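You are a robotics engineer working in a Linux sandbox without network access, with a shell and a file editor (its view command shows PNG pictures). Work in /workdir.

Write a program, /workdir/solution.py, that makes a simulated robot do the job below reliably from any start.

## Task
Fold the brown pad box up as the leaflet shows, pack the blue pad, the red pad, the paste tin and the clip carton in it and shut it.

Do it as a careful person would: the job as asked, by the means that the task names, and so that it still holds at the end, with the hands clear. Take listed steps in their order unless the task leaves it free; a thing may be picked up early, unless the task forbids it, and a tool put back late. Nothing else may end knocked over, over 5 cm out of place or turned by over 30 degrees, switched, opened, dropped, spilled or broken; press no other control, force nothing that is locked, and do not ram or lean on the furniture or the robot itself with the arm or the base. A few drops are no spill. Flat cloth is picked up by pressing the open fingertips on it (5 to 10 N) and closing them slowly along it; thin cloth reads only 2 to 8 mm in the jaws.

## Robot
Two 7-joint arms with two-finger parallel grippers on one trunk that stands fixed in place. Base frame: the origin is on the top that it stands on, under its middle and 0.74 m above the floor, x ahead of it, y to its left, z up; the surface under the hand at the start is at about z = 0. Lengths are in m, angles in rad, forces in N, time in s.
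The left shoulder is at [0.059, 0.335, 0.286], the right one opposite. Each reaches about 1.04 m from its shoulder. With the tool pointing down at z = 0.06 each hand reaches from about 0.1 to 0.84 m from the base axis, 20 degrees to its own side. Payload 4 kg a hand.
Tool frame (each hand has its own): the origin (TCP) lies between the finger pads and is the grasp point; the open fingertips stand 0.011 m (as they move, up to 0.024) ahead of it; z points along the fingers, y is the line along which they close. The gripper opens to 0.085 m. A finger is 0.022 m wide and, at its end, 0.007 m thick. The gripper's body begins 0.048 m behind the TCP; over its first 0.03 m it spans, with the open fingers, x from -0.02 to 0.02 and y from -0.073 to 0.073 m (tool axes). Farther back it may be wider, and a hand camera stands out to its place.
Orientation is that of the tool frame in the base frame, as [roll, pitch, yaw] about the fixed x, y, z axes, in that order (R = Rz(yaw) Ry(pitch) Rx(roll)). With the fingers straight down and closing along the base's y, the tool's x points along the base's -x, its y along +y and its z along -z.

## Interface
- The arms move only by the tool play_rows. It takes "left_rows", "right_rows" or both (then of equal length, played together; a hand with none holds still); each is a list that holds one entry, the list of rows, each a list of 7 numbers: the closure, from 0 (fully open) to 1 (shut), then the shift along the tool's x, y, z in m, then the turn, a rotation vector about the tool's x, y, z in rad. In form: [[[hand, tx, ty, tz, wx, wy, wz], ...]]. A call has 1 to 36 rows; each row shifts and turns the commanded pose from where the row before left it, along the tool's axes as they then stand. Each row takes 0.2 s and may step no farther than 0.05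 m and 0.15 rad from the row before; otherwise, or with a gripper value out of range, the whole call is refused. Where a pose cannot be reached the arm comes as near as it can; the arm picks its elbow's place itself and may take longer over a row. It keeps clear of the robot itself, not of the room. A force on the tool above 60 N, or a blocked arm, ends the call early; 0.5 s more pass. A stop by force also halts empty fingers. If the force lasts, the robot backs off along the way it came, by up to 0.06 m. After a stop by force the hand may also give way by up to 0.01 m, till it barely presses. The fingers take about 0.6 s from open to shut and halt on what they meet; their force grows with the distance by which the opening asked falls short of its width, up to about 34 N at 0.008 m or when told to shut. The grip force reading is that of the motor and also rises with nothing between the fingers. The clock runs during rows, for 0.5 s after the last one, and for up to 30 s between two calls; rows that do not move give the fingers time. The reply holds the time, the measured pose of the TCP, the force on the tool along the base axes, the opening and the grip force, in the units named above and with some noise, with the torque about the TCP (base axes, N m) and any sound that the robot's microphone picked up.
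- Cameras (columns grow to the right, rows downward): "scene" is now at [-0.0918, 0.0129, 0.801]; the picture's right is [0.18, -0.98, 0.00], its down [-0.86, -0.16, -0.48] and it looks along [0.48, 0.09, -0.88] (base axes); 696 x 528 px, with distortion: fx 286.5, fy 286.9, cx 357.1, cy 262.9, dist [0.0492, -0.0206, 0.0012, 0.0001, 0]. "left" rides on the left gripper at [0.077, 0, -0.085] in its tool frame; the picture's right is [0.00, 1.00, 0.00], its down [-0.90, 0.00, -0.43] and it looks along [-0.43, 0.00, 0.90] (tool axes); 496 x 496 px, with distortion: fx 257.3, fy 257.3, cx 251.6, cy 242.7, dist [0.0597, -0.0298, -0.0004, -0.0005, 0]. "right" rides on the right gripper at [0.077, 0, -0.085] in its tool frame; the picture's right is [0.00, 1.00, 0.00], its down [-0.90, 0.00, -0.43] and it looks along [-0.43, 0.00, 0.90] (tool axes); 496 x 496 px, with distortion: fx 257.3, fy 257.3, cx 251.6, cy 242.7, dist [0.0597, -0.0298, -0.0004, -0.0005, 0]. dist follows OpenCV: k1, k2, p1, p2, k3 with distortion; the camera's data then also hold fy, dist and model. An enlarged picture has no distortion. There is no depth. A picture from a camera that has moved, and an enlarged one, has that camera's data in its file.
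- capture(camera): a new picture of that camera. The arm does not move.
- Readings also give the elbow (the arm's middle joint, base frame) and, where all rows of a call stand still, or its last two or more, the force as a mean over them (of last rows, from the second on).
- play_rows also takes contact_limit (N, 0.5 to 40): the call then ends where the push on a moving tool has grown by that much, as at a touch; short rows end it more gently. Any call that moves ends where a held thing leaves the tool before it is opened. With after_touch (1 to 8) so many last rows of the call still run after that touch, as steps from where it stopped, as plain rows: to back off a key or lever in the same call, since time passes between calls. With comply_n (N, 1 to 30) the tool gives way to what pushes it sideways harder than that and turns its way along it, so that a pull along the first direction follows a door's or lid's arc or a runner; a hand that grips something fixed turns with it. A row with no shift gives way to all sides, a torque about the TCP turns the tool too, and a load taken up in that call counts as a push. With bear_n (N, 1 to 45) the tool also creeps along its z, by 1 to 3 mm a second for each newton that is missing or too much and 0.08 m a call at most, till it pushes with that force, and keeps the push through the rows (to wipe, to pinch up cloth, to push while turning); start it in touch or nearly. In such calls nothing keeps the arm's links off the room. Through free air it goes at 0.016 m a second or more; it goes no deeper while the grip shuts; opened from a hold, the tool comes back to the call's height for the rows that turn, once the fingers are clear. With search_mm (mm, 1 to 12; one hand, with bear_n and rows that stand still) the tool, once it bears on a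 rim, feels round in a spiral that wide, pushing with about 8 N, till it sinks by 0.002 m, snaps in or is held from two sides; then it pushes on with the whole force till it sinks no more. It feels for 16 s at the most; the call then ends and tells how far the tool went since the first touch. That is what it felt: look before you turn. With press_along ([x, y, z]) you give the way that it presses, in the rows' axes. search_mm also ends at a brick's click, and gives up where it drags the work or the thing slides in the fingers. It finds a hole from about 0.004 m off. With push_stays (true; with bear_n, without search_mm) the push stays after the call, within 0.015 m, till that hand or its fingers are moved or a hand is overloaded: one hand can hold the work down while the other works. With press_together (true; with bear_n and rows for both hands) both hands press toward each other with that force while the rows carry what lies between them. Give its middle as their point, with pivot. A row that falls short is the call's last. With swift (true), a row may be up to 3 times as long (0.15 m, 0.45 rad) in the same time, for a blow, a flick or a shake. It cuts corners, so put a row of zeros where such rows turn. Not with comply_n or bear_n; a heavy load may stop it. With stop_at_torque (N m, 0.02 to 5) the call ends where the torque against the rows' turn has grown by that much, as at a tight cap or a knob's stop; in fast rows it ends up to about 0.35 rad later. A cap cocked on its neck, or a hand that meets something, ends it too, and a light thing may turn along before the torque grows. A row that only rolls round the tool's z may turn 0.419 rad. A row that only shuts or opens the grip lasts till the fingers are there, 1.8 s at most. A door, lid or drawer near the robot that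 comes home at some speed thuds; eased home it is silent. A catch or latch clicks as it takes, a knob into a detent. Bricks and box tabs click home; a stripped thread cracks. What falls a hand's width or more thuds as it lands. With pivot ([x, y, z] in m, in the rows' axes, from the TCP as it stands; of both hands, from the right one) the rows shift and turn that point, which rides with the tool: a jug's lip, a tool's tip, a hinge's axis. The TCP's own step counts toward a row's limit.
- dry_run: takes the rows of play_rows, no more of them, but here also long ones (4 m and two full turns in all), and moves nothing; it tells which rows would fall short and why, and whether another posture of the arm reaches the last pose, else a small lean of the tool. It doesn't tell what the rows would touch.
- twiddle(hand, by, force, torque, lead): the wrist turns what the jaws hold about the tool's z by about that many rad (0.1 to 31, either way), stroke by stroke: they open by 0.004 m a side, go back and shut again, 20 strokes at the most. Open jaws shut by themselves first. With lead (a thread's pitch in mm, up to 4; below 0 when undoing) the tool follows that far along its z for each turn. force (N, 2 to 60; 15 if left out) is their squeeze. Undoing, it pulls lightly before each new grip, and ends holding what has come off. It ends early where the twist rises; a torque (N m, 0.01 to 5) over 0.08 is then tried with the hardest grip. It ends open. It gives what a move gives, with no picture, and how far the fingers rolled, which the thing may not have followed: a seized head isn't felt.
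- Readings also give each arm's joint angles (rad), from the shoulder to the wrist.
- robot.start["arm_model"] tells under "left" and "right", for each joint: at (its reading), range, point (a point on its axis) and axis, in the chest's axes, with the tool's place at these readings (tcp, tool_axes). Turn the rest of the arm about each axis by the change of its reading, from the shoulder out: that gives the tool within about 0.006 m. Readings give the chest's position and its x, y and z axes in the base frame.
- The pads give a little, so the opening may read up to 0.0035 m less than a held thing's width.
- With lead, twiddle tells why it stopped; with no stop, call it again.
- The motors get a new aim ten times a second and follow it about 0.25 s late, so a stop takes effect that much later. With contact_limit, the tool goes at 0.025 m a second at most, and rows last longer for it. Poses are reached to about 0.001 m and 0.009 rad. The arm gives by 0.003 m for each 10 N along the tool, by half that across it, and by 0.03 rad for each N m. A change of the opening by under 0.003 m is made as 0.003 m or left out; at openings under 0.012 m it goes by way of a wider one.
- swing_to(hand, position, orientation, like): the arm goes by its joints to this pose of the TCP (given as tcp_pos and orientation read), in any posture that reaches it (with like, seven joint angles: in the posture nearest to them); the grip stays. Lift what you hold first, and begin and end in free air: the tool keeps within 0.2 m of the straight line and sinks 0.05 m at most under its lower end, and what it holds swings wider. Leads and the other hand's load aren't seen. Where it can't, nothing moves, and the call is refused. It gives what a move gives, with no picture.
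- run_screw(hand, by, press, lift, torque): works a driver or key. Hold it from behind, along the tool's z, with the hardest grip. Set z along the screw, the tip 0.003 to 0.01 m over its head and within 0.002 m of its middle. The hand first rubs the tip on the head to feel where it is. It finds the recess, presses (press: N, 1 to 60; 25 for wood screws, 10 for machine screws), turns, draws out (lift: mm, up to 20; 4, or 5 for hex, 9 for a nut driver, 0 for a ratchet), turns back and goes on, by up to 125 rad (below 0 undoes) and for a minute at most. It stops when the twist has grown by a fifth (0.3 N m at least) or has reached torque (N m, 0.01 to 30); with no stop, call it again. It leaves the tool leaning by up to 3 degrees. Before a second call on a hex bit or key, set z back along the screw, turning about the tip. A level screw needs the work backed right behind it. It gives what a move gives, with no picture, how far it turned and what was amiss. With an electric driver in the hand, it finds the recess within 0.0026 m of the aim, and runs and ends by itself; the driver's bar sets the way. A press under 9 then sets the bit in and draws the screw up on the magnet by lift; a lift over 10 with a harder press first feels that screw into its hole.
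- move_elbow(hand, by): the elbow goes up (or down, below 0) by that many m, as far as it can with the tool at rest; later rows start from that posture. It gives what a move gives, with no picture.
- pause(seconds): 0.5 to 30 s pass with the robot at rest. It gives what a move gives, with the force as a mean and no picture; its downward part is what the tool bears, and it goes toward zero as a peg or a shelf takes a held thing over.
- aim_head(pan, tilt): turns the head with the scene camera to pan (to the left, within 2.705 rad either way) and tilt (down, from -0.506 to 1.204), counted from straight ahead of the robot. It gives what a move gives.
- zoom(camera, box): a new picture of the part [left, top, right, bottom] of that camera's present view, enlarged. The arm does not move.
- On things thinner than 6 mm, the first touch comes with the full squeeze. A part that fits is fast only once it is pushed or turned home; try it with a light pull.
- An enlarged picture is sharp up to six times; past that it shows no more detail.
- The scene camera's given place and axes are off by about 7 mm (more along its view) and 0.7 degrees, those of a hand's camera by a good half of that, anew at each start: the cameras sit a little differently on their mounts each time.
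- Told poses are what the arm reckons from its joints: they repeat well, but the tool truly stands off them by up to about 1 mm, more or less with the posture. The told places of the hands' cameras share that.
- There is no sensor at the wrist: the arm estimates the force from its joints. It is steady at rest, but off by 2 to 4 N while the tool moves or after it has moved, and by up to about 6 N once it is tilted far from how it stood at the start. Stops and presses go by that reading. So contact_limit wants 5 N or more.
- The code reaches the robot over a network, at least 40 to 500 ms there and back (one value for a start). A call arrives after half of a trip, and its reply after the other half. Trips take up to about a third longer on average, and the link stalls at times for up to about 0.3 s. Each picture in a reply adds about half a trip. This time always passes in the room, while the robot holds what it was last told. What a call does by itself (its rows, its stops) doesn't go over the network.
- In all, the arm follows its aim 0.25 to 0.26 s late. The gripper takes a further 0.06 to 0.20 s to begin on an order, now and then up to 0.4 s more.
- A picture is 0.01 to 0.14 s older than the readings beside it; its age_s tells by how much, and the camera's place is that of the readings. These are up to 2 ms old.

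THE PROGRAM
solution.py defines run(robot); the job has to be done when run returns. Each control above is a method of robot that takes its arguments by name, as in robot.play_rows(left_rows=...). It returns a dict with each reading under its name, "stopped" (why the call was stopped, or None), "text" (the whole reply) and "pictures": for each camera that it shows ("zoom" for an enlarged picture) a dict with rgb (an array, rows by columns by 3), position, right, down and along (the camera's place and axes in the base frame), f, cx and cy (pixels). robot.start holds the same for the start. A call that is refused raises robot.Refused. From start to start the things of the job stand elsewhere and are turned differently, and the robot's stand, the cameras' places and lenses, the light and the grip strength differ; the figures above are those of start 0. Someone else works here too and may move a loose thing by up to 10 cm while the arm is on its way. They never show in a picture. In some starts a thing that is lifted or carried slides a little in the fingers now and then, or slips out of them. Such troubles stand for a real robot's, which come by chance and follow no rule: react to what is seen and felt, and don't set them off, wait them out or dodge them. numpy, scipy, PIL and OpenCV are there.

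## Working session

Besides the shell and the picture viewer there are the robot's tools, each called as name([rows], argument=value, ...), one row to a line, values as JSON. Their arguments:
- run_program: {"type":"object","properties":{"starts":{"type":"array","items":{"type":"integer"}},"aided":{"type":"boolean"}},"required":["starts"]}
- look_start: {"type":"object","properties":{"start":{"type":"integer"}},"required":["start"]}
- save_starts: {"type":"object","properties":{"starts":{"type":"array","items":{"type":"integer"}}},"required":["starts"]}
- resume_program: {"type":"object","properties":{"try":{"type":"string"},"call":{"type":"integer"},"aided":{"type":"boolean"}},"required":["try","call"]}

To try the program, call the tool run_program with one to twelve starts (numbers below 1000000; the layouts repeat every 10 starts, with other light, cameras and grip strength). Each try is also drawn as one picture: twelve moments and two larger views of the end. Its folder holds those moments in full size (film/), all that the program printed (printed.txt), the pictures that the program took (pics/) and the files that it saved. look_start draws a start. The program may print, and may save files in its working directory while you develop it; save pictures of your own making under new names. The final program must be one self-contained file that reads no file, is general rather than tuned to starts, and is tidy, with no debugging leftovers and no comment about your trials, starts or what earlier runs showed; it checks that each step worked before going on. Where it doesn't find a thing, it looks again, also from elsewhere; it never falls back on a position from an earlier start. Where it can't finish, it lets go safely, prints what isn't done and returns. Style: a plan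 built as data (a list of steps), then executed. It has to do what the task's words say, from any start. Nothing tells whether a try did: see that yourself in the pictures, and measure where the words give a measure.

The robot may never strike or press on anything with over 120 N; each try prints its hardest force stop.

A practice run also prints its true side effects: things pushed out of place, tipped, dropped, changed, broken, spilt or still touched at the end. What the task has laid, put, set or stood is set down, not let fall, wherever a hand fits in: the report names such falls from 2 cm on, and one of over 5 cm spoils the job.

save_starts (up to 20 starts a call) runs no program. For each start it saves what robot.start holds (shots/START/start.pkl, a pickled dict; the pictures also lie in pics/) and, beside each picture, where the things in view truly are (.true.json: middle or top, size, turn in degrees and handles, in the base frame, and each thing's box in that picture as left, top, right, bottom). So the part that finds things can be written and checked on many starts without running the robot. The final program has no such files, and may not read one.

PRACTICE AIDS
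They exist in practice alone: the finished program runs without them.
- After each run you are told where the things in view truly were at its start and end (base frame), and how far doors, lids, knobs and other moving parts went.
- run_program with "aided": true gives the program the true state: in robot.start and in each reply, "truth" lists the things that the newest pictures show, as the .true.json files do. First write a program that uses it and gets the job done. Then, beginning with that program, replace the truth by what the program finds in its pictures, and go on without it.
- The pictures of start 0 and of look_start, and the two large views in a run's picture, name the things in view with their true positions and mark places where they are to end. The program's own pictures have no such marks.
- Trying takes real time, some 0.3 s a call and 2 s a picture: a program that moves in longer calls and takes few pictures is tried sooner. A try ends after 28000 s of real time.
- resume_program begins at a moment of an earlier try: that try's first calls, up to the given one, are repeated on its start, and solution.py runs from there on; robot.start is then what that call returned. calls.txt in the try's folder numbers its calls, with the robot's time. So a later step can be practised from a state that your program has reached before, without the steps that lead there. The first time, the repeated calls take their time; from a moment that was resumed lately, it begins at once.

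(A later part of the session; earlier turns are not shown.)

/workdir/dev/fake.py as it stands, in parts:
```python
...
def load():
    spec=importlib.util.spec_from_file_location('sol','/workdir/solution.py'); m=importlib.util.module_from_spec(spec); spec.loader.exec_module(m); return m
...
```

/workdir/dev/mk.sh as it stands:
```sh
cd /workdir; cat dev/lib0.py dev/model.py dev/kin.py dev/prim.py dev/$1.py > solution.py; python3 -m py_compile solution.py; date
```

```bash
cd /workdir/src; cat c_rig.py d_strokes.py
```

```text
# ---------------------------------------------------------------- moving the arms

class Rig:
    """The robot, with the poses that its hands were last told to take."""

    def __init__(self, robot):
        self.robot = robot
        self.reading = robot.start
        chest = np.array(robot.start["chest position"])
        self.arms = {hand: Arm(robot.start["arm_model"][hand], chest) for hand in HANDS}
        self.aim = {hand: self.measured(hand) for hand in HANDS}
        self.random = np.random.default_rng(0)

    def call(self, control, **arguments):
        reply = getattr(self.robot, control)(**arguments)
        if "left_tcp_pos" in reply:
            self.reading = reply
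        return reply

    def measured(self, hand):
        axes = Rotation.from_euler("xyz", self.reading[hand + "_orientation"]).as_matrix()
        opening = float(np.clip(self.reading[hand + "_gripper_width"], 0, FULL_OPENING))
        return Pose(np.array(self.reading[hand + "_tcp_pos"], float), axes, opening * (opening > 0.002))

    def force(self, hand):
        return np.array(self.reading[hand + "_contact_force"], float)

    def joints(self, hand):
        return np.array(self.reading[hand + "_joint angles"], float)

    def body(self, hand):
        return self.arms[hand].spheres(self.joints(hand), self.aim[hand].opening)

    def lag(self, hand):
        """How far the hand stands from where it was sent."""
        return self.measured(hand).at - self.aim[hand].at

    @staticmethod
    def between(start, poses, step):
        """The poses with others put in, so that each is one row from the one before."""
        path = []
        for pose in poses:
            spin = Rotation.from_matrix(start.axes.T @ pose.axes).as_rotvec()
            count = max(1, int(np.ceil(max(norm(pose.at - start.at) / step, norm(spin) / 0.14))))
            for f in np.arange(1, count + 1) / count:
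                path.append(Pose(start.at + (pose.at - start.at) * f,
                                 start.axes @ Rotation.from_rotvec(spin * f).as_matrix(),
                                 start.opening + (pose.opening - start.opening) * f))
            start = pose
        return path

    @staticmethod
    def rows(start, path):
        return [[[closure(b.opening), *map(float, (b.at - a.at) @ a.axes),
                  *map(float, Rotation.from_matrix(a.axes.T @ b.axes).as_rotvec())]
                 for a, b in zip([start] + path, path)]]

    def play(self, poses, step=0.04, **options):
        """Take each hand through its poses; tells whether that ran to its end."""
        paths = {hand: self.between(self.aim[hand], list(poses[hand]), step) for hand in poses}
        length = max(map(len, paths.values()))
        for first in range(0, length, 36):
            parts = {hand: (path + path[-1:] * length)[first:min(first + 36, length)] for hand, path in paths.items()}
            rows = {hand + "_rows": self.rows(self.aim[hand], part) for hand, part in parts.items()}
            stopped = self.call("play_rows", **rows, **options)["stopped"]
            for hand, part in parts.items():
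                self.aim[hand] = self.measured(hand)._replace(opening=part[-1].opening) if stopped else part[-1]
            if stopped:
                return False
        return True

    def move(self, hand, *poses, **options):
        return self.play({hand: poses}, **options)

    def shift(self, hand, by, **options):
        return self.move(hand, self.aim[hand]._replace(at=self.aim[hand].at + by), **options)

    def grip(self, hand, opening):
        if abs(opening - self.aim[hand].opening) > 0.001:
            self.move(hand, self.aim[hand]._replace(opening=opening))

    def reaches(self, hand, poses):
        """Whether the arm can follow these poses from the posture that it has."""
        reply = self.robot.dry_run(**{hand + "_rows": self.rows(self.aim[hand], list(poses))})
        return "fall short" not in reply["text"]

    def rise(self, hand):
        pose = hovering(self.aim[hand])
        if pose.at[2] > self.aim[hand].at[2] + 0.005:
            self.move(hand, pose)

    def clearance(self, hand, joints, obstacles):
        """The room round an arm that travels through these postures."""
        arm, other = self.arms[hand], self.arms[OTHER[hand]]
        centres, radii = arm.spheres(joints, self.aim[hand].opening)
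        n = len(radii) - len(LINK_RADII)
        upper = np.stack([centres[..., n, :], centres[..., n + 2, :], centres[..., n + 4, :]], -2)
        folded = norm(centres[..., :n, None, :] - upper[..., None, :, :], axis=-1).min(-1) - radii[:n] - LINK_RADII[0]
        return np.min([to_capsules(centres, radii, MAST + [other.column]),
                       to_capsules(centres[..., :n, :], radii[:n], [arm.column]), folded.min(-1),
                       gap(centres, radii, *self.body(OTHER[hand])), (centres[..., 2] - radii).min(-1) - 0.05,
                       gap(centres[..., :n, :], radii[:n], obstacles[obstacles[:, 2] > 0.045], 0.005)], 0)

    def route(self, hand, goal, obstacles):
        """Postures to pass through on a clear way to the goal, or None."""
        arm, start = self.arms[hand], self.joints(hand)
        at_start, at_goal = self.clearance(hand, np.array([start, goal]), obstacles)
        if at_goal < -0.012:
            return None
        for stops, count, scatter in ((0, 1, 0), (1, 60, 0.25), (1, 150, 0.5), (2, 200, 0.4), (2, 400, 0.7)):
            mix = np.sort(self.random.uniform(0, 1, (count, stops, 7)), 1)
            vias = start + (goal - start) * mix + self.random.normal(0, scatter, mix.shape) * [1, .6, 1, .6, 1, 1, 1]
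            vias = np.clip(vias - [0, scatter / 2, 0, 0, 0, 0, 0], arm.low + 0.1, arm.high - 0.1)
            corners = np.concatenate([np.tile(start, (count, 1, 1)), vias, np.tile(goal, (count, 1, 1))], 1)
            legs = np.diff(corners, axis=1)
            good = np.arange(count)
            for samples in (4, 24):
                joints = corners[good, :-1, None] + legs[good, :, None] * np.linspace(0, 1, samples + 2)[1:-1, None]
                wanted = np.minimum(at_start + 0.04 * np.abs(joints - start).max(-1),
                                    at_goal + 0.04 * np.abs(joints - goal).max(-1))
                room = self.clearance(hand, joints, obstacles) - np.minimum(wanted, 0.025) + 0.006
                good = good[room.min((1, 2)) > 0]
                if not len(good):
                    break
            else:
                return corners[good[norm(legs[good], axis=-1).sum(1).argmin()], 1:]
        return None

    def swing(self, hand, goal, pose=None, halvings=3):
        """Go straight by the joints, in hops short enough for swing_to to take the same way."""
        arm, start = self.arms[hand], self.joints(hand)
        tcp, axes, _, _ = arm.forward(np.linspace(start, goal, 12))
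        direct = to_segment(tcp, tcp[0], tcp[-1] + 1e-6).max() < 0.14 and tcp[:, 2].min() > tcp[[0, -1], 2].min() - 0.03
        if direct or not halvings:
            end = pose or Pose(tcp[-1], axes[-1], 0)
            try:
                reply = self.call("swing_to", hand=hand, position=end.at.tolist(), like=goal.tolist(),
                                  orientation=Rotation.from_matrix(end.axes).as_euler("xyz").tolist())
            except self.robot.Refused:
                print('    room', self.clearance(hand, np.array([start, goal]), np.zeros((0, 3))), start, goal)  #D
                if not halvings:
                    return False
            else:
                end = self.measured(hand) if reply["stopped"] else end
                self.aim[hand] = end._replace(opening=self.aim[hand].opening)
                return not reply["stopped"]
        return self.swing(hand, (start + goal) / 2, None, halvings - 1) and self.swing(hand, goal, pose, halvings - 1)

    def travel(self, hand, pose, joints, obstacles):
        """Bring a hand through free air to a pose, in the posture given."""
        self.rise(hand)
        if np.abs(joints - self.joints(hand)).max() < 0.03:
            return self.move(hand, pose._replace(opening=self.aim[hand].opening))
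        route = self.route(hand, joints, obstacles)
        return (route is not None and all(self.swing(hand, via) for via in route[:-1])
                and self.swing(hand, route[-1], pose))

    def park(self, hand, obstacles):
        """Take a hand up and out to its own side."""
        shoulder = self.arms[hand].shoulder
        at = shoulder + [0.36, 0.16 * np.sign(shoulder[1]), 0.0]
        options = [Option([Pose(at, tool_axes(-UP, level(a)), 0.0)], 0, None) for a in np.arange(8) * np.pi / 4]
        return any(self.travel(hand, way.option.keys[0], way.joints, obstacles)
                   for way in ways(self.arms, hand, options, [], self.joints(hand))[:3])

    def take_places(self, wanted, obstacles):
        """Bring each hand over the start of its way, in an order that keeps them apart."""
        waiting = list(wanted)
        for attempt in range(3):
            for way in waiting + waiting[:1]:
                if any(way is other for other in waiting) and self.travel(way.hand, way.option.keys[0], way.joints, obstacles):
                    waiting = [other for other in waiting if other is not way]
            if not waiting:
                return True
            blocker = OTHER[waiting[attempt % len(waiting)].hand]
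            self.park(blocker, obstacles)
            waiting += [way for way in wanted if way.hand == blocker and all(way is not other for other in waiting)]
        return False

    def bear(self, hand, push, idle=None):
        """Lower a hand that stands on or just over the work till it presses with about that force."""
        depth = 0.004 + push / 5000 if idle is None else 0.002
        idle = self.force(hand)[2] if idle is None else idle
        for _ in range(5):
            self.shift(hand, -UP * depth, step=0.004)
            missing = push - (self.force(hand)[2] - idle)
            if missing < 0.12 * push:
                return True
            depth = min(missing / 2600, 0.006)
        return False


# ---------------------------------------------------------------- strokes of the fingers

def half_span(axes, way):
    """How far the tip of the shut fingers extends from its middle along a direction."""
    return FINGER_HALF_WIDTH * abs(axes[:, 0] @ way) + FINGER_THICKNESS * abs(axes[:, 1] @ way)


def stylus(point, axes, *normals):
    """Shut fingers whose tip rests against the planes through a point that have these normals."""
    middle = point + sum(normal * half_span(axes, normal) for normal in normals)
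    return Pose(middle - axes[:, 2] * SHUT_REACH, axes, 0.0)


def free_leans(leans, count=8, cameras=4):
    """(penalty, orientation) for fingers that may lean and face any way."""
    for lean in leans:
        for toward in np.arange(count if lean else 1) * 2 * np.pi / count:
            for camera in np.arange(cameras) * 2 * np.pi / cameras:
                yield (lean / 40) ** 2, leaning(level(toward), lean, level(toward + camera))


def square_leans(out, sideways, outward, cameras=(0, 1, 2, 3)):
    """(penalty, orientation) for fingers that keep one face square to a level direction."""
    along = np.cross(UP, out)
    for side, radial, camera in itertools.product(sideways, outward, cameras):
        axes = turn(out, rad(side)) @ leaning(out, radial, turn(UP, camera * np.pi / 2) @ out)
        yield (side / 40) ** 2 + (radial / 20) ** 2, axes


class Stroke:
    """Something that one hand does to the box. Its options are given in the box's own frame."""

    moving = ()   # the panels that it moves
    result = {}   # the folds that it leaves
    holds = ()    # (v, u) spots where the other hand may hold the box down meanwhile

    def choices(self):
        """(penalty, orientation, place) for each way of doing it."""
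        raise NotImplementedError

    def keys(self, box, axes, place):
        """The poses that stand for the whole stroke."""
        raise NotImplementedError

    def stages(self):
        """The folds at each key pose."""
        raise NotImplementedError

    def twist(self, place, spots):
        """A penalty for each spot, by how readily the box would turn when held there."""
        return norm(spots, axis=1) * 3

    def options(self, box):
        heading = box.frame()[0]
        found = []
        for penalty, axes, place in self.choices():
            keys = self.keys(box, heading @ axes, place)
            found.append(Option([hovering(keys[0])] + keys, penalty, (axes, place)))
        return found

    def obstacles(self, box, things):
        stages = [box] + [box.folded(stage) for stage in self.stages()]
        return [(np.vstack([stage.standing(self.moving), things]), k > 0) for k, stage in enumerate(stages)]

    def swept(self, box):
        return np.vstack([box.folded(stage).standing() for stage in [{}] + self.stages()])


class Hold(Stroke):
    """Shut fingers that press the box on the bench."""

    def __init__(self, spots, swept):
        self.spots, self.around = spots, swept

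    def choices(self):
        return [(penalty, axes, spot) for penalty, axes in free_leans((0, 15, 28, 40)) for spot in self.spots]

    def keys(self, box, axes, place):
        return [stylus(box.at(*place, CARD), axes, UP)]

    def obstacles(self, box, things):
        return [(np.vstack([box.standing(), things]), False), (np.vstack([self.around, things]), False)]


def grid(vs, us):
    return list(itertools.product(vs, us))


BASE_SPOTS = grid((-0.04, 0, 0.035), (-0.07, -0.035, 0, 0.035, 0.07))
LID_SPOTS = grid((-0.125, -0.165), (-0.09, -0.06, -0.02, 0.02, 0.06, 0.09))
SIDEWAYS = (0, 15, -15, 28, -28, 40, -40)


class Crease(Stroke):
    """Take a flat flap up by its edge and fold it past upright, so that it keeps a set."""

    def __init__(self, flap, length, places, over, holds, carried=(), press=0):
        self.flap, self.length, self.places, self.over, self.holds = flap, length, places, over, holds
        self.press = press
        self.moving = (flap, *carried)
        self.outside = 0.008
        self.result = {flap: 0.6 * (over - 19)}

    def choices(self):
        out = np.array([*PANELS[self.flap].out, 0.0])
        return [(penalty + 0.3 * (camera % 2), axes, place) for camera in range(4) for place in self.places
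                for penalty, axes in square_leans(out, SIDEWAYS, (0, -10), [camera])]

    def twist(self, place, spots):
        panel = PANELS[self.flap]
        return (((spots - panel.hinge) @ [-panel.out[1], panel.out[0]] - place) / 0.055) ** 2

    def line(self, box, place):
        """A point under the hinge and the direction from it to the flap's edge."""
        panel = PANELS[self.flap]
        out = box.way(*panel.out)
        return box.at(*panel.hinge) + np.cross(UP, out) * place, out

    def tip(self, box, axes, place, s, z):
        hinge, out = self.line(box, place)
        return stylus(hinge + out * s + UP * z, axes, out, UP)

    @staticmethod
    def under(radius, degrees):
        """(s, z) of a point on the flap's outer face."""
        c, s = np.cos(rad(degrees)), np.sin(rad(degrees))
        return radius * c + CARD / 2 * s, CARD / 2 + radius * s - CARD / 2 * c

    def lifting(self, overlap):
        """The tip pushes on the edge and takes it up by friction."""
        return [np.subtract(self.under(self.length - overlap, a), (0, 0.001 - 0.3 * overlap * np.sin(rad(a))))
                for a in range(5, 71, 5)]

    def folding(self):
        """The tip comes again from below the raised edge and pushes the flap over."""
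        depth = self.length * np.sin(rad(22)) - 0.004
        path = [(self.length + self.outside - 0.004, z) for z in (self.lifting(0.006)[-1][1], 0.003)]
        path += [np.subtract(self.under(self.length - 0.003, a), (0, depth)) for a in range(22, 60, 7)]
        return path + self.tipping()

    def tipping(self):
        angles = np.linspace(80, self.over, 9)
        return [self.under(self.length * np.interp(a, (110, 140), (0.6, 0.9)), a) for a in angles]

    def leaving(self):
        return self.tipping()[::-2] + [(0.03, 0.7 * self.length)]

    def keys(self, box, axes, place):
        spots = [(self.length + self.outside, 0), self.under(0.7 * self.length, 60), self.folding()[-1]]
        return [self.tip(box, axes, place, *spot) for spot in spots]

    def stages(self):
        return [{}, {self.flap: 60}, {self.flap: self.over}]


class Lift(Crease):
    """Only take the edge up, far enough for a finger to get under it later."""

    def folding(self):
        return [(self.length + self.outside - 0.004, self.lifting(0.006)[-1][1])]

    def leaving(self):
        return self.folding()

    def keys(self, box, axes, place):
        return [self.tip(box, axes, place, *spot) for spot in ((self.length + self.outside, 0), self.lifting(0.006)[-1])]

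    def stages(self):
        return [{}, {self.flap: 60}]


class Ear(Stroke):
    """Sweep an ear round its hinge, well past square."""

    holds = BASE_SPOTS
    back, over = -58, 150

    def __init__(self, ear):
        self.ear = ear
        self.moving = (ear,)
        self.result = {ear: 78}

    def choices(self):
        return [(penalty, axes, None) for penalty, axes in free_leans((0, 12, 24, 34))]

    def against(self, box, axes, degrees, off=0.0):
        panel = PANELS[self.ear]
        box = box.folded({self.ear: degrees})
        spot = box.at(panel.hinge[0] + 0.034 * panel.out[0], np.sign(panel.hinge[1]) * 0.1575, 0, self.ear)
        normal, down, depth = box.way(0, 0, -1, self.ear), axes[:, 2], 0.022
        across = normal - down * (normal @ down)
        beside = (half_span(axes, normal) + depth * max(-normal @ down, 0) + off) / (across @ across)
        return stylus(spot + across * beside + down * depth, axes)

    def keys(self, box, axes, place):
        return [self.against(box, axes, self.back, 0.004)] + [self.against(box, axes, a) for a in (10, 80, self.over)]

    def stages(self):
        return [{}, {self.ear: 10}, {self.ear: 80}, {self.ear: self.over}]


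class Raise(Stroke):
    """Pinch a standing flap and draw the wall that carries it up by it."""

    def __init__(self, wall, flap, bent, grip, over, lean, holds, moving):
        self.wall, self.flap, self.bent, self.grip, self.over, self.lean = wall, flap, bent, grip, over, lean
        self.holds, self.moving = holds, moving

    def choices(self):
        return [(penalty, axes, place) for place in (0, 0.03, -0.03, 0.06, -0.06)
                for penalty, axes in square_leans(np.array([1.0, 0, 0]), SIDEWAYS[:5], (0,), (1, 3))]

    def twist(self, place, spots):
        return ((spots[:, 1] - place) / 0.12) ** 2 + np.abs(spots[:, 0] - PANELS[self.wall].hinge[0]) * 8

    def folds(self, angle):
        return {self.wall: angle, self.bent: 90 - angle * (1 - self.lean / self.over)}

    def pinching(self, box, axes, place, angle, opening=0.0):
        start, now = (box.folded(self.folds(a)) for a in (0, angle))
        axes = now.frame(self.flap)[0] @ start.frame(self.flap)[0].T @ axes
        return Pose(now.at(self.grip, place, CARD / 2, self.flap) - axes[:, 2] * SHUT_REACH, axes, opening)

    def keys(self, box, axes, place):
        return [self.pinching(box, axes, place, 0, 0.045)] + [self.pinching(box, axes, place, a) for a in (self.over / 2, self.over)]

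    def stages(self):
        return [self.folds(a) for a in (0, self.over / 2, self.over)]


LID_PARTS = ("back", "lid", "tuck", "left wing", "right wing")


class Shut(Stroke):
    moving = LID_PARTS
    holds = ()

    def choices(self):
        return [(penalty + abs(place), axes, place) for place in (0, 0.04, -0.04)
                for penalty, axes in square_leans(np.array([-1.0, 0, 0]), SIDEWAYS[:5], (0, 15), (0, 1, 2, 3))]

    @staticmethod
    def behind(box, axes, place, back, lid, off=0.0):
        box = box.folded({"back": back, "lid": lid})
        out = box.way(-1, 0)
        if back + lid < 90:
            return stylus(box.at(-0.226, place, 0, "lid") - UP * 0.02 + out * off, axes, out, UP)
        return stylus(box.at(-0.205, place, -off, "lid"), axes, out, UP)

    def keys(self, box, axes, place):
        return [self.behind(box, axes, place, *a) for a in ((box.folds["back"] - 8, 0, 0.015), (90, 0), (90, 45), (90, 90))]

    def stages(self):
        return [{}, {"back": 90}, {"back": 90, "lid": 45}, {"back": 90, "lid": 90}]


def straddle(box, axes, place, v, z, opening):
    """Fingers with the back of the inner one's tip at (v, z), its pad facing the front wall."""
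    front = axes[:, 1] * np.sign(axes[:, 1] @ box.way(1, 0))
    tip = box.at(v, place, z + FINGER_HALF_WIDTH * abs(axes[2, 0]))
    return Pose(tip + front * (FINGER_THICKNESS + opening / 2) - axes[:, 2] * reach(opening), axes, opening)


class Pinch(Stroke):
    """One finger holds the front wall up while the other rolls the inner wall over the ears and home."""

    moving = ("front", "rim", "inner")
    holds = grid((-0.045, -0.02), (-0.085, -0.06, -0.03, 0, 0.03, 0.06, 0.085))
    result = dict.fromkeys(moving + ("left side", "right side", "left front ear", "right front ear"), 90)
    # (v, z) of the outer fingertip, outward lean, opening
    path = [(0.118, 0.022, 36, 0.085), (0.085, 0.03, 36, 0.085), (0.064, 0.037, 36, 0.085), (0.064, 0.037, 36, 0.043),
            (0.064, 0.034, 22, 0.038), (0.064, 0.028, 7, 0.033), (0.064, 0.018, 0, 0.029), (0.0645, 0.006, 0, 0.029)]

    def choices(self):
        return [(penalty + abs(place), axes, place) for place in (0, 0.03, -0.03)
                for penalty, axes in square_leans(np.array([1.0, 0, 0]), SIDEWAYS[:5], (0,), (1, 3))]

    @staticmethod
    def pose(box, axes, place, v, z, lean, opening):
        axes = turn(box.way(0, 1), rad(lean)) @ axes
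        front = axes[:, 1] * np.sign(axes[:, 1] @ box.way(1, 0))
        return Pose(box.at(v, place, z) - front * opening / 2 - axes[:, 2] * reach(opening), axes, opening)

    def keys(self, box, axes, place):
        return [self.pose(box, axes, place, *self.path[k]) for k in (0, 2, 5, 7)]

    def stages(self):
        return [{}, {"front": 90}, {"front": 90, "rim": 100}, self.result]


class Roll(Stroke):
    """One finger rolls the inner wall over the ears and down; the other then pinches the double wall home."""

    moving = ("front", "rim", "inner")
    holds = grid((-0.045, -0.02), (-0.085, -0.06, -0.03, 0, 0.03, 0.06, 0.085))
    result = dict.fromkeys(moving + ("left side", "right side", "left front ear", "right front ear"), 90)
    over = [(0.12, 0.02), (0.085, 0.025), (0.068, 0.03), (0.066, 0.045), (0.056, 0.056), (0.04, 0.058), (0.03, 0.054), (0.026, 0.046), (0.026, 0.036), (0.029, 0.026), (0.034, 0.018), (0.04, 0.012), (0.046, 0.011)]

    def choices(self):
        return [(penalty + abs(place), axes, place) for place in (0, 0.03, -0.03)
                for penalty, axes in square_leans(np.array([1.0, 0, 0]), SIDEWAYS[:5], (0, 10), (1, 3))]

    def keys(self, box, axes, place):
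        spots = [(*self.over[0], 0), (*self.over[3], 0), (0.035, 0.04, 0.06), (0.055, 0.018, 0.01)]
        return [straddle(box, axes, place, *spot) for spot in spots]

    def stages(self):
        return [{}, {"front": 90, "rim": 25, "inner": 25}, {"front": 90, "rim": 90}, self.result]
```

```bash
cd /workdir/src; cat x_dev.py e_job.py m1.py m2.py mk.sh; cat ../dev/model.py | head -30
```

```text
np.set_printoptions(precision=3, suppress=True, linewidth=170)
import time
NAMES = {'front': 'front wall', 'rim': 'wall top', 'inner': 'inner wall', 'back': 'back wall', 'lid': 'lid', 'tuck': 'lid flap'}
for a_, b_ in (('left', 'right'), ('right', 'left')):
    NAMES.update({a_ + ' side': b_ + ' side', a_ + ' front ear': b_ + ' front ear', a_ + ' back ear': b_ + ' back ear', a_ + ' wing': b_ + ' lid wing'})
TRUTH = {}
class Spy:
    def __init__(s, robot):
        s._r = robot; s.Refused = robot.Refused; s.start = dict(robot.start); s.calls = 0; s.t = robot.start['t']
        if 'arm_model' not in s.start: s.start['arm_model'] = MODEL; s.start['chest position'] = [0, 0, 0.2858]
        s.note(s.start)
    def note(s, r):
        for t in r.get('truth', []) or []: TRUTH[t['name'].replace('brown pad box ', '')] = t
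        if r.get('stopped'): print('   STOP', r['stopped'])
        if 't' in r: s.t = r['t']
        for l in r.get('text', '').split('\n'):
            if l and not l.startswith(('t:', 'left_', 'right_', 'chest', 'head', 'every row', 'stopped in')) and 'fall short' not in l: print('    >>', l[:150])
        return r
    def __getattr__(s, k):
        f = getattr(s._r, k)
        def g(**kw):
            s.calls += 1
            try: r = s.note(f(**kw))
            except s.Refused as e: print('   refused', k, e); raise
            if k == 'swing_to':
                d = np.abs(np.array(r[kw['hand'] + '_joint angles']) - kw['like']).max()
                if d > 0.15: print('   swing off like by %.2f' % d, np.array(r[kw['hand'] + '_joint angles']), np.array(kw['like']))
            if k == 'dry_run' and 'fall short' in r['text']: print('   dry', r['text'][:260])
            return r
        return g
def true_box():
    t = TRUTH['brown pad box']; a = rad(t['yaw'] - 90)
    if 'left side' in TRUTH and 'right side' in TRUTH:
        l, r = np.array(TRUTH['right side']['pivot']), np.array(TRUTH['left side']['pivot'])
        b = np.arctan2(l[1] - r[1], l[0] - r[0]) - np.pi / 2
        if abs(wrap(2 * (b - a))) < rad(3): a = b
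    return Box([*t['centre'][:2], a], {k: TRUTH[n]['now'] for k, n in NAMES.items() if n in TRUTH})
def true_things():
    out = [np.zeros((0, 3))]
    for k in ('blue pad', 'red pad', 'paste tin', 'clip carton', 'pad kit board'):
        if k in TRUTH:
            t = TRUTH[k]; w, h = np.array(t['size'][:2]) / 2
            p = fill([(-w, -h), (w, -h), (w, h), (-w, h)], 0.025)
            out.append(np.column_stack([p, np.full(len(p), t['size'][2] / 2)]) @ turn(UP, rad(t['yaw'])).T + t['centre'])
    return np.vstack(out)
SHORT = {'front': 'F', 'rim': 'R', 'inner': 'I', 'back': 'B', 'lid': 'L', 'tuck': 'T', 'left side': 'lS', 'right side': 'rS', 'left front ear': 'lfe', 'right front ear': 'rfe', 'left back ear': 'lbe', 'right back ear': 'rbe', 'left wing': 'lW', 'right wing': 'rW'}
def show(rig, hand, what):
    b = true_box(); R = b.frame()[0]
    print('  %-7s' % what, ' '.join('%s%.0f' % (s, b.folds[k]) for k, s in SHORT.items() if abs(b.folds[k]) > 2), '| lag', np.round(rig.lag(hand) @ R * 1e3).astype(int), 'F', np.round(rig.force(hand) @ R).astype(int),
          'w%.0f' % (rig.measured(hand).opening * 1e3), '| %.3f %.3f %.0f t%s' % (*b.place[:2], np.rad2deg(b.place[2]), TRUTH['brown pad box']['tilt']), '#%d %.0fs' % (rig.robot.calls, rig.robot.t))
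class Job:
    def __init__(self, robot):
        self.rig = Rig(robot)
        self.holder = None
        self.look()

    def look(self):
        self.box, self.things = true_box(), true_things()

    def plan(self, stroke, box, count=1):
        rig, found = self.rig, []
        options, obstacles = stroke.options(box), stroke.obstacles(box, self.things)
        workers = {hand: ways(rig.arms, hand, options, obstacles, rig.joints(hand)) for hand in HANDS}
        if not any(workers.values()):
            return []
        hold = Hold(stroke.holds, stroke.swept(box))
        options, obstacles = hold.options(box), hold.obstacles(box, self.things)
        for hand in HANDS:
            if workers[hand]:
                helpers = ways(rig.arms, OTHER[hand], options, obstacles, rig.joints(OTHER[hand]))
                found += pairs(workers[hand], helpers[:300] + helpers[300::max(1, len(helpers) // 300)], stroke.twist, count)
        return sorted(found, key=lambda pair: pair[0])[:count]

    def begin(self, stroke):
        rig = self.rig
        t0 = time.time()
        found = self.plan(stroke, self.box, 4)
        print(type(stroke).__name__, stroke.moving[0], 'plan %.1fs' % (time.time() - t0), ['%.1f' % f[0] for f in found])
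        for cost, worker, helper in found:
            print('  ', *['%s z%s x%s %s c%.1f' % (w.hand, w.option.detail[0][:, 2].round(2), w.option.detail[0][:, 0].round(1), w.option.detail[1], w.cost) for w in (worker, helper)])
            for hand in HANDS:
                rig.rise(hand)
            if not rig.take_places([helper, worker], np.vstack([self.box.standing(), self.things])):
                print('   no way'); continue
            rig.play({w.hand: [w.option.keys[0]] for w in (worker, helper)})
            if rig.reaches(helper.hand, helper.option.keys[1:]) and rig.reaches(worker.hand, worker.option.keys[1:]):
                self.look()
                pose = Hold.keys(None, self.box, self.box.frame()[0] @ helper.option.detail[0], helper.option.detail[1])[0]
                rig.move(helper.hand, pose._replace(at=pose.at + UP * 0.012), pose._replace(at=pose.at + UP * 0.002))
                rig.bear(helper.hand, stroke.push); show(rig, helper.hand, 'held')
                return worker.hand, self.box.frame()[0] @ worker.option.detail[0], worker.option.detail[1]
        raise Failed("no way")

    def crease(self, stroke):
        rig = self.rig
        stroke.push = 35
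        hand, axes, place = self.begin(stroke)
        box, length = self.box, stroke.length
        out = stroke.line(box, place)[1]
        def tips(spots): return [stroke.tip(box, axes, place, s + extra, z) for s, z in spots]
        extra = 0
        rig.move(hand, *tips([(length + stroke.outside, 0.014), (length + stroke.outside, 0.003), (length + 0.008, 0.002), (length + 0.006, -0.0005), (length, -0.0005), (length - 0.006, -0.0005), (length - 0.006, -0.0005)]))
        show(rig, hand, 'touch')
        extra = rig.lag(hand) @ out - 0.006
        rig.move(hand, *tips(stroke.lifting(0.0075))); show(rig, hand, 'lifted')
        rig.move(hand, *tips(stroke.folding()[:2])); show(rig, hand, 'free'); idle = rig.force(hand)[2]
        if len(stroke.folding()) > 2:
            rig.move(hand, *tips(stroke.folding()[2:])); show(rig, hand, 'over')
        if stroke.press:
            rig.bear(hand, stroke.press, idle); show(rig, hand, 'pressed')
        rig.move(hand, *tips(stroke.leaving())); rig.rise(hand); show(rig, hand, 'rest')
        self.look()

    def ear(self, stroke):
        rig = self.rig
        stroke.push = 28
        hand, axes, place = self.begin(stroke)
        box = self.box
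        rig.move(hand, stroke.against(box, axes, stroke.back, 0.004), *[stroke.against(box, axes, a) for a in np.linspace(-45, 40, 6)]); show(rig, hand, 'half')
        rig.move(hand, *[stroke.against(box, axes, a) for a in np.linspace(55, stroke.over, 8)]); show(rig, hand, 'over')
        rig.move(hand, *[stroke.against(box, axes, a) for a in (125, 100, 75)], stroke.against(box, axes, 70, 0.004)); rig.rise(hand); show(rig, hand, 'rest')
        self.look()

    def lift_front(self, stroke):
        rig = self.rig
        stroke.push = 35
        hand, axes, place = self.begin(stroke)
        box = self.box
        rig.move(hand, stroke.pinching(box, axes, place, 0, 0.045)); show(rig, hand, 'round')
        rig.move(hand, *[stroke.pinching(box, axes, place, 0, w) for w in (0.03, 0.015, 0.005, 0, 0, 0)]); show(rig, hand, 'pinched')
        for part in np.linspace(0, stroke.over, 13)[1:].reshape(4, 3):
            rig.move(hand, *[stroke.pinching(box, axes, place, a) for a in part]); show(rig, hand, 'F%d' % part[-1])
        rig.move(hand, *[stroke.pinching(box, axes, place, a) for a in np.linspace(0.9, 0.6, 4) * stroke.over]); show(rig, hand, 'back')
        rig.grip(hand, 0.04); show(rig, hand, 'open')
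        rig.shift(hand, -rig.aim[hand].axes[:, 2] * 0.04); rig.rise(hand); show(rig, hand, 'rest')
        self.look()

    def roll(self, stroke):
        rig = self.rig
        stroke.push = 35
        hand, axes, place = self.begin(stroke)
        box = self.box
        for spot in stroke.over + [(0.03, 0.02), (0.02, 0.04), (0.0, 0.06)]:
            rig.move(hand, straddle(box, axes, place, *spot, 0), step=0.006); show(rig, hand, str(spot))
            if rig.force(hand)[2] > 30: break
        rig.rise(hand); show(rig, hand, 'rest')
        self.look()

    def pinch(self, stroke):
        rig = self.rig
        stroke.push = 30
        hand, axes, place = self.begin(stroke)
        box = self.box
        last = stroke.path[0]
        for spot in stroke.path:
            rig.move(hand, *[stroke.pose(box, axes, place, *p) for p in np.linspace(last, spot, 7)]); show(rig, hand, str(spot))
            last = spot
        for w in (0.022, 0.016, 0.01):
            rig.move(hand, *[stroke.pose(box, axes, place, 0.0655, 0.006, 0, w)] * 3); show(rig, hand, 'w%.3f' % w)
        rig.grip(hand, 0); rig.move(hand, rig.aim[hand]); show(rig, hand, 'shut')
        for lean in (5, 10, 15, 0):
            if rig.measured(hand).opening < 0.012: break
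            rig.move(hand, *[stroke.pose(box, axes, place, 0.0655, 0.006, lean, rig.measured(hand).opening)._replace(opening=0)] * 3); show(rig, hand, 'lean%d' % lean)
        rig.grip(hand, 0.035); show(rig, hand, 'open'); rig.rise(hand); show(rig, hand, 'rest')
        self.look()

    def solo(self, hand, options, obstacles):
        rig = self.rig
        for way in sorted([w for h in ([hand] if hand else HANDS) for w in ways(rig.arms, h, options, obstacles, rig.joints(h))], key=lambda w: w.cost)[:4]:
            if rig.take_places([way], np.vstack([self.box.standing(), self.things])):
                rig.move(way.hand, way.option.keys[0])
                return way
        raise Failed('solo')

    def slide(self, place):
        rig = self.rig
        def pose(box, axes, w): 
            axes = box.frame()[0] @ axes
            return Pose(box.at(0.061, 0, 0.022) - axes[:, 2] * SHUT_REACH, axes, w)
        there = self.box.moved(place)
        options = [Option([hovering(pose(self.box, a, 0.04)), pose(self.box, a, 0.04), pose(there, a, 0.0)], p, a) for p, a in square_leans(np.array([1.0, 0, 0]), (0,), (0,), (1, 3))]
        way = self.solo(None, options, [])
        hand = way.hand
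        rig.move(hand, way.option.keys[1]); rig.grip(hand, 0); show(rig, hand, 'grip')
        rig.move(hand, way.option.keys[2], step=0.015); show(rig, hand, 'slid')
        rig.grip(hand, 0.04); rig.rise(hand); self.look()

    def shut(self, stroke):
        rig = self.rig
        for h in HANDS: rig.park(h, self.box.standing())
        box = self.box
        options = stroke.options(box)
        options = [o._replace(keys=[hovering(o.keys[1], 0.17)] + o.keys[1:]) for o in options]
        way = self.solo('left', options, [])
        hand, axes, place = way.hand, box.frame()[0] @ way.option.detail[0], way.option.detail[1]
        keys = [stylus(box.at(0.0625, -0.06, 0.047), box.frame()[0] @ a, UP) for p, a in square_leans(np.array([1.0, 0, 0]), (0, 15, -15, 28, -28), (30,), (1, 3))]
        keys = [k._replace(at=k.at - box.way(1, 0) * 0.0056) for k in keys if k.axes[:, 2] @ box.way(0, 1) > 0.2]
        stop = self.solo('right', [Option([hovering(k), k], 0, None) for k in keys], [])
        pose = stop.option.keys[1]
        rig.move('right', pose._replace(at=pose.at + UP * 0.003)); rig.bear('right', 20); show(rig, 'right', 'held')
        b0 = box.folds['back'] - 8
        rig.move(hand, stroke.behind(box, axes, place, b0, 0, 0.015))
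        rig.move(hand, *[stroke.behind(box, axes, place, b, 0) for b in np.linspace(b0, 90, 10)]); show(rig, hand, 'B90')
        for l0, l1 in ((0, 20), (20, 45), (45, 60), (60, 68), (68, 74), (74, 80)):
            rig.move(hand, *[stroke.behind(box, axes, place, 90, l) for l in np.linspace(l0, l1, 5)]); show(rig, hand, 'L%d' % l1)
        rig.shift('right', UP * 0.009); rig.shift('right', box.way(0.05, 0, 0.01)); show(rig, hand, 'helper off')
        for l0, l1 in ((80, 86), (86, 91), (91, 95)):
            rig.move(hand, *[stroke.behind(box, axes, place, 90, l) for l in np.linspace(l0, l1, 3)]); show(rig, hand, 'L%d' % l1)
        for k in range(3):
            rig.shift(hand, UP * 0.015, step=0.005); show(rig, hand, 'up')
        rig.shift(hand, UP * 0.1); show(rig, hand, 'off')
def run(robot):
    robot = Spy(robot); robot.capture(camera='scene')
    job = Job(robot)
    first = abs(job.box.place[0] - 0.308) < 0.002
    for s in ('left', 'right'):
        job.crease(Crease(s + ' side', 0.042, (0, 0.04, -0.04), 145, BASE_SPOTS, (s + ' front ear', s + ' back ear'), 25 if first else 36))
    for s in ('left front', 'left back', 'right front', 'right back'):
        job.ear(Ear(s + ' ear'))
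    job.crease(Crease("rim", 0.047, (0, 0.03, -0.03), 128 if first else 170, BASE_SPOTS, ("front", "inner")))
    job.lift_front(Raise())
    if first: job.roll(Roll())
    job.pinch(Pinch())
    for h in HANDS: job.rig.park(h, job.box.standing())
    robot.zoom(camera='scene', box=[310,200,460,340])
def run(robot):
    robot = Spy(robot); robot.capture(camera='scene'); robot.capture(camera='left'); robot.capture(camera='right')
    job = Job(robot)
    job.slide((0.39, -0.03, 0))
    for s in ('left', 'right'):
        job.crease(Crease(s + ' wing', 0.035, (0, 0.012, -0.012), 160, LID_SPOTS, (), 10))
    job.crease(Crease('tuck', 0.0345, (0, 0.04, -0.04, 0.075, -0.075), 160, LID_SPOTS, ()))
    robot.zoom(camera='scene', box=[310,190,460,340])
    job.lift_front(Raise('back', 'tuck', 'tuck', -0.24, 92, 42, BASE_SPOTS, LID_PARTS))
    job.shut(Shut())
    for h in HANDS: job.rig.park(h, job.box.standing())
    robot.zoom(camera='scene', box=[310,170,460,320])
cd /workdir/src; cat a_geom.py b_arm.py c_rig.py d_strokes.py ../dev/model.py x_dev.py e_job.py $1.py > ../solution.py; python3 -m py_compile ../solution.py; date
MODEL={'left': {'at': [0.08046, 0.43145, -0.59795, 1.61705, 0.25813, 1.17321, 2.40437], 'range': [[-3.05433, 3.05433], [-2.19911, 2.19911], [-3.05433, 3.05433], [0.03491, 2.53073], [-3.05433, 3.05433], [-2.04204, 2.04204], [-3.05433, 3.05433]], 'point': [[0.06, 0.33, -0.1283], [0.0604, 0.3354, 0.0], [0.1486, 0.3346, 0.1911], [0.2327, 0.3226, 0.3837], [0.3714, 0.1885, 0.3045], [0.4436, 0.1228, 0.2635], [0.4435, 0.1227, 0.096]], 'axis': [[0.0, 0.0, -1.0], [0.0804, 0.9968, 0.0], [0.4169, -0.0336, 0.9084], [0.5761, 0.7827, -0.2354], [0.683, -0.6192, -0.3873], [0.6716, 0.7409, -0.0001], [-0.0001, -0.0001, -1.0]], 'slides': [False, False, False, False, False, False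, False], 'tcp': [0.4434, 0.1226, -0.046], 'tool_axes': [[-1.0, -0.0009, 0.0001], [-0.0009, 1.0, -0.0001], [-0.0001, -0.0001, -1.0]]}, 'right': {'at': [0.55152, 0.66445, 1.14179, 1.4378, -0.60301, 1.42035, -2.54609], 'range': [[-3.05433, 3.05433], [-2.19911, 2.19911], [-3.05433, 3.05433], [0.03491, 2.53073], [-3.05433, 3.05433], [-2.04204, 2.04204], [-3.05433, 3.05433]], 'point': [[0.06, -0.33, -0.1283], [0.0628, -0.3346, 0.0], [0.1766, -0.272, 0.1657], [0.2896, -0.1994, 0.3277], [0.4627, -0.3104, 0.2929], [0.5495, -0.369, 0.277], [0.5496, -0.3689, 0.1096]], 'axis': [[0.0, 0.0, 1.0], [-0.524, 0.8517, 0.0], [-0.5251, -0.3231, -0.7873], [0.3918, 0.7295, -0.5607], [-0.8184, 0.5547, 0.1499], [0.5611, 0.8278, 0.0], [0.0, 0.0, 1.0]], 'slides': [False, False, False, False, False, False, False], 'tcp': [0.5496, -0.3688, -0.0325], 'tool_axes': [[-1.0, 0.0001, 0.0], [0.0001, 1.0, 0.0], [0.0, 0.0, -1.0]]}}
```

View /workdir/start0/pics/000_scene.png

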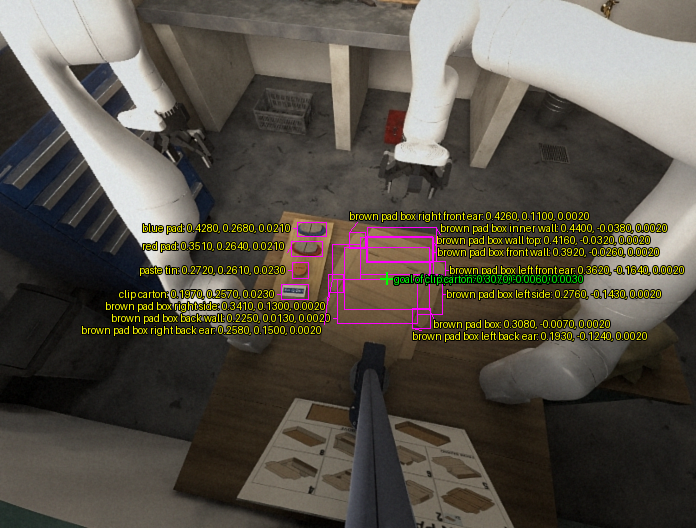

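```bash
cd /workdir; ls runs/030_start0 runs/030_start0/pics runs/030_start0/film shots/0 shots/0/pics pics; cat dev/vis.py dev/mont.py dev/fake.py
```

```text
pics:

runs/030_start0:
calls.txt
film
film.png
pics
printed.txt
solution.py

runs/030_start0/film:
00_279s.png
01_296s.png
02_313s.png
03_350s.png
04_367s.png
05_387s.png
06_408s.png
07_430s.png
08_453s.png
09_503s.png
10_531s.png
11_534s.png

runs/030_start0/pics:
248_scene.json
248_scene.png
249_left.json
249_left.png
250_right.json
250_right.png
322_zoom.json
322_zoom.png

shots/0:
pics
start.pkl

shots/0/pics:
000_left.json
000_left.png
000_left.true.json
000_right.json
000_right.png
000_right.true.json
000_scene.json
000_scene.png
000_scene.true.json
import json, cv2, numpy as np
def load(path):
    d=json.load(open(path.replace('.png','.json'))); d={k:(np.array(v) if isinstance(v,list) else v) for k,v in d.items()}
    d['rgb']=cv2.imread(path)[:,:,::-1].copy(); return d
def project(pic,P):
    P=np.asarray(P,float)-pic['position']; z=P@pic['along']; x=(P@pic['right'])/z; y=(P@pic['down'])/z
    if pic.get('dist') is not None:
        k1,k2,p1,p2,k3=pic['dist']; r=x*x+y*y; s=1+k1*r+k2*r*r+k3*r**3
        x,y=x*s+2*p1*x*y+p2*(r+2*x*x), y*s+p1*(r+2*y*y)+2*p2*x*y
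    return np.stack([pic['f']*x+pic['cx'],pic.get('fy',pic['f'])*y+pic['cy']],-1)
def ray(pic,uv):
    K=np.array([[pic['f'],0,pic['cx']],[0,pic.get('fy',pic['f']),pic['cy']],[0,0,1]])
    n=cv2.undistortPoints(np.array(uv,float).reshape(-1,1,2),K,pic.get('dist')).reshape(-1,2)
    d=n[:,:1]*pic['right']+n[:,1:]*pic['down']+pic['along']; return d/np.linalg.norm(d,axis=1,keepdims=True)
def ortho(pic,o,ex,ey,xr,yr,res):
    xs=np.arange(xr[0],xr[1],res); ys=np.arange(yr[0],yr[1],res); X,Y=np.meshgrid(xs,ys)
    P=np.asarray(o)+X[...,None]*ex+Y[...,None]*ey; uv=project(pic,P).astype(np.float32)
    return cv2.remap(pic['rgb'],uv[...,0],uv[...,1],cv2.INTER_CUBIC)
import sys, cv2, numpy as np
# usage: mont.py out cols scale files...
out=sys.argv[1]; cols=int(sys.argv[2]); sc=float(sys.argv[3]); fs=sys.argv[4:]
ims=[]
for f in fs:
    im=cv2.imread(f); im=cv2.resize(im,None,fx=sc,fy=sc,interpolation=cv2.INTER_AREA if sc<1 else cv2.INTER_CUBIC)
    cv2.putText(im,f.split('/')[-1][:-4],(3,14),0,0.45,(0,255,255),1); ims.append(im)
H=max(i.shape[0] for i in ims); W=max(i.shape[1] for i in ims)
rows=(len(ims)+cols-1)//cols
M=np.zeros((rows*H,cols*W,3),np.uint8)
for k,i in enumerate(ims): M[k//cols*H:k//cols*H+i.shape[0],k%cols*W:k%cols*W+i.shape[1]]=i
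cv2.imwrite(out,M)
"""kinematic stand-in for offline checks"""
import pickle, json, sys, importlib.util, numpy as np
from scipy.spatial.transform import Rotation
def load():
    spec=importlib.util.spec_from_file_location('sol','/workdir/solution.py'); m=importlib.util.module_from_spec(spec); spec.loader.exec_module(m); return m
def start(n):
    s=pickle.load(open(f'/workdir/shots/{n}/start.pkl','rb')); T={}
    for c in ('left','right','scene'):
        for t in json.load(open(f'/workdir/shots/{n}/pics/000_{c}.true.json'))['things']: T[t['name']]=t
    s['truth']=list(T.values()); return s
class Fake:
    class Refused(Exception): pass
    def __init__(s,n): s.start=start(n)
```

View /workdir/runs/030_start0/pics/322_zoom.png

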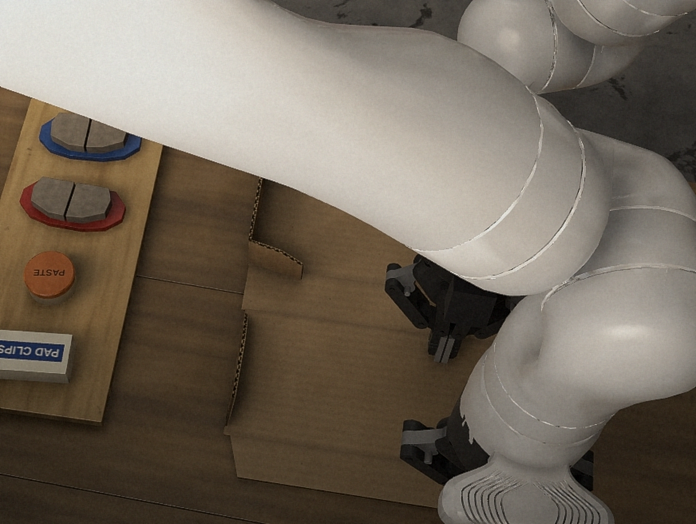

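```bash
cd /workdir; python3 - <<'E'
import json
for t in json.load(open('shots/0/pics/000_scene.true.json'))['things']:
    print({k:v for k,v in t.items() if k not in('box',)})
E
```

```text
{'name': 'brown pad box', 'centre': [0.308, -0.007, 0.002], 'size': [0.238, 0.128, 0.003], 'yaw': 77.0, 'tilt': 0, 'foot_top_z': [0.0, 0.003]}
{'name': 'blue pad', 'centre': [0.428, 0.268, 0.021], 'size': [0.098, 0.045, 0.018], 'yaw': 95.0, 'tilt': 0, 'foot_top_z': [0.012, 0.03]}
{'name': 'brown pad box inside', 'top': [0.307, -0.006, 0.003], 'size': [0.211, 0.091], 'yaw': 77.0}
{'name': 'red pad', 'centre': [0.351, 0.264, 0.021], 'size': [0.098, 0.045, 0.018], 'yaw': 90.0, 'tilt': 0, 'foot_top_z': [0.012, 0.03]}
{'name': 'paste tin', 'centre': [0.272, 0.261, 0.023], 'size': [0.044, 0.044, 0.022], 'yaw': 101.0, 'tilt': 0, 'foot_top_z': [0.012, 0.034]}
{'name': 'clip carton', 'centre': [0.197, 0.257, 0.023], 'size': [0.07, 0.036, 0.022], 'yaw': 97.0, 'tilt': 0, 'foot_top_z': [0.012, 0.034]}
{'name': 'brown pad box front wall', 'centre': [0.392, -0.026, 0.002], 'moves': 'turns', 'axis': [-0.23, -0.97, 0.0], 'pivot': [0.371, -0.021, 0.002], 'now': -0.0, 'shut_open': [90.0, 0.0]}
{'name': 'brown pad box wall top', 'centre': [0.416, -0.032, 0.002], 'moves': 'turns', 'axis': [-0.23, -0.97, 0.0], 'pivot': [0.413, -0.031, 0.002], 'now': -0.0, 'shut_open': [90.0, 0.0]}
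{'name': 'brown pad box inner wall', 'centre': [0.44, -0.038, 0.002], 'handles': [[0.453, -0.041, 0.002]], 'moves': 'turns', 'axis': [-0.23, -0.97, 0.0], 'pivot': [0.419, -0.033, 0.002], 'now': -0.0, 'shut_open': [90.0, 0.0]}
{'name': 'brown pad box right front ear', 'centre': [0.426, 0.11, 0.002], 'handles': [[0.446, 0.101, 0.002]], 'moves': 'turns', 'axis': [-0.23, -0.97, 0.0], 'pivot': [0.4, 0.117, 0.002], 'now': -0.0, 'shut_open': [90.0, 0.0]}
{'name': 'brown pad box left front ear', 'centre': [0.362, -0.164, 0.002], 'handles': [[0.384, -0.16, 0.002]], 'moves': 'turns', 'axis': [-0.23, -0.97, 0.0], 'pivot': [0.335, -0.158, 0.002], 'now': -0.0, 'shut_open': [90.0, 0.0]}
{'name': 'brown pad box right side', 'centre': [0.341, 0.13, 0.002], 'moves': 'turns', 'axis': [0.97, -0.23, 0.0], 'pivot': [0.336, 0.109, 0.002], 'now': 0.0, 'shut_open': [90.0, 0.0]}
{'name': 'brown pad box back wall', 'centre': [0.225, 0.013, 0.002], 'moves': 'turns', 'axis': [0.23, 0.97, 0.0], 'pivot': [0.246, 0.008, 0.002], 'now': -0.0, 'shut_open': [90.0, 0.0]}
{'name': 'brown pad box left side', 'centre': [0.276, -0.143, 0.002], 'moves': 'turns', 'axis': [-0.97, 0.23, 0.0], 'pivot': [0.281, -0.122, 0.002], 'now': 0.0, 'shut_open': [90.0, 0.0]}
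{'name': 'brown pad box right back ear', 'centre': [0.258, 0.15, 0.002], 'handles': [[0.239, 0.15, 0.002]], 'moves': 'turns', 'axis': [0.23, 0.97, 0.0], 'pivot': [0.282, 0.145, 0.002], 'now': 0.0, 'shut_open': [90.0, 0.0]}
{'name': 'brown pad box left back ear', 'centre': [0.193, -0.124, 0.002], 'handles': [[0.178, -0.111, 0.002]], 'moves': 'turns', 'axis': [0.23, 0.97, 0.0], 'pivot': [0.217, -0.13, 0.002], 'now': 0.0, 'shut_open': [90.0, 0.0]}
```

```bash
cd /workdir; sed -n '200,250p' runs/030_start0/calls.txt | cut -c1-110
```

```text
200 354.1 s play_rows
201 357.1 s swing_to
202 360.2 s swing_to
203 362.7 s swing_to
204 367.2 s swing_to
205 367.5 s capture
206 367.8 s capture
207 368.2 s capture
208 372.3 s swing_to
209 373.4 s play_rows
210 374.5 s play_rows
211 375.9 s play_rows
212 377.8 s play_rows
213 379.1 s play_rows
214 380.2 s play_rows
215 387.1 s swing_to
216 390.7 s swing_to
217 392.0 s play_rows
218 392.2 s dry_run
219 392.5 s dry_run
220 394.0 s play_rows
221 395.3 s play_rows
222 396.4 s play_rows
223 398.9 s play_rows
224 402.5 s play_rows
225 403.6 s play_rows
226 407.4 s play_rows
227 408.3 s play_rows
228 409.2 s play_rows
229 410.1 s play_rows
230 411.1 s play_rows
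231 412.0 s play_rows
232 413.9 s play_rows
233 415.1 s play_rows
234 418.6 s play_rows
235 422.2 s swing_to
236 424.7 s swing_to
237 427.3 s swing_to
238 429.9 s swing_to
239 430.8 s play_rows
240 431.1 s dry_run
241 431.3 s dry_run
242 432.8 s play_rows
243 434.2 s play_rows
244 435.3 s play_rows
245 437.9 s play_rows
246 441.4 s play_rows
247 442.6 s play_rows
248 446.3 s play_rows
249 447.2 s play_rows
250 448.4 s play_rows
```

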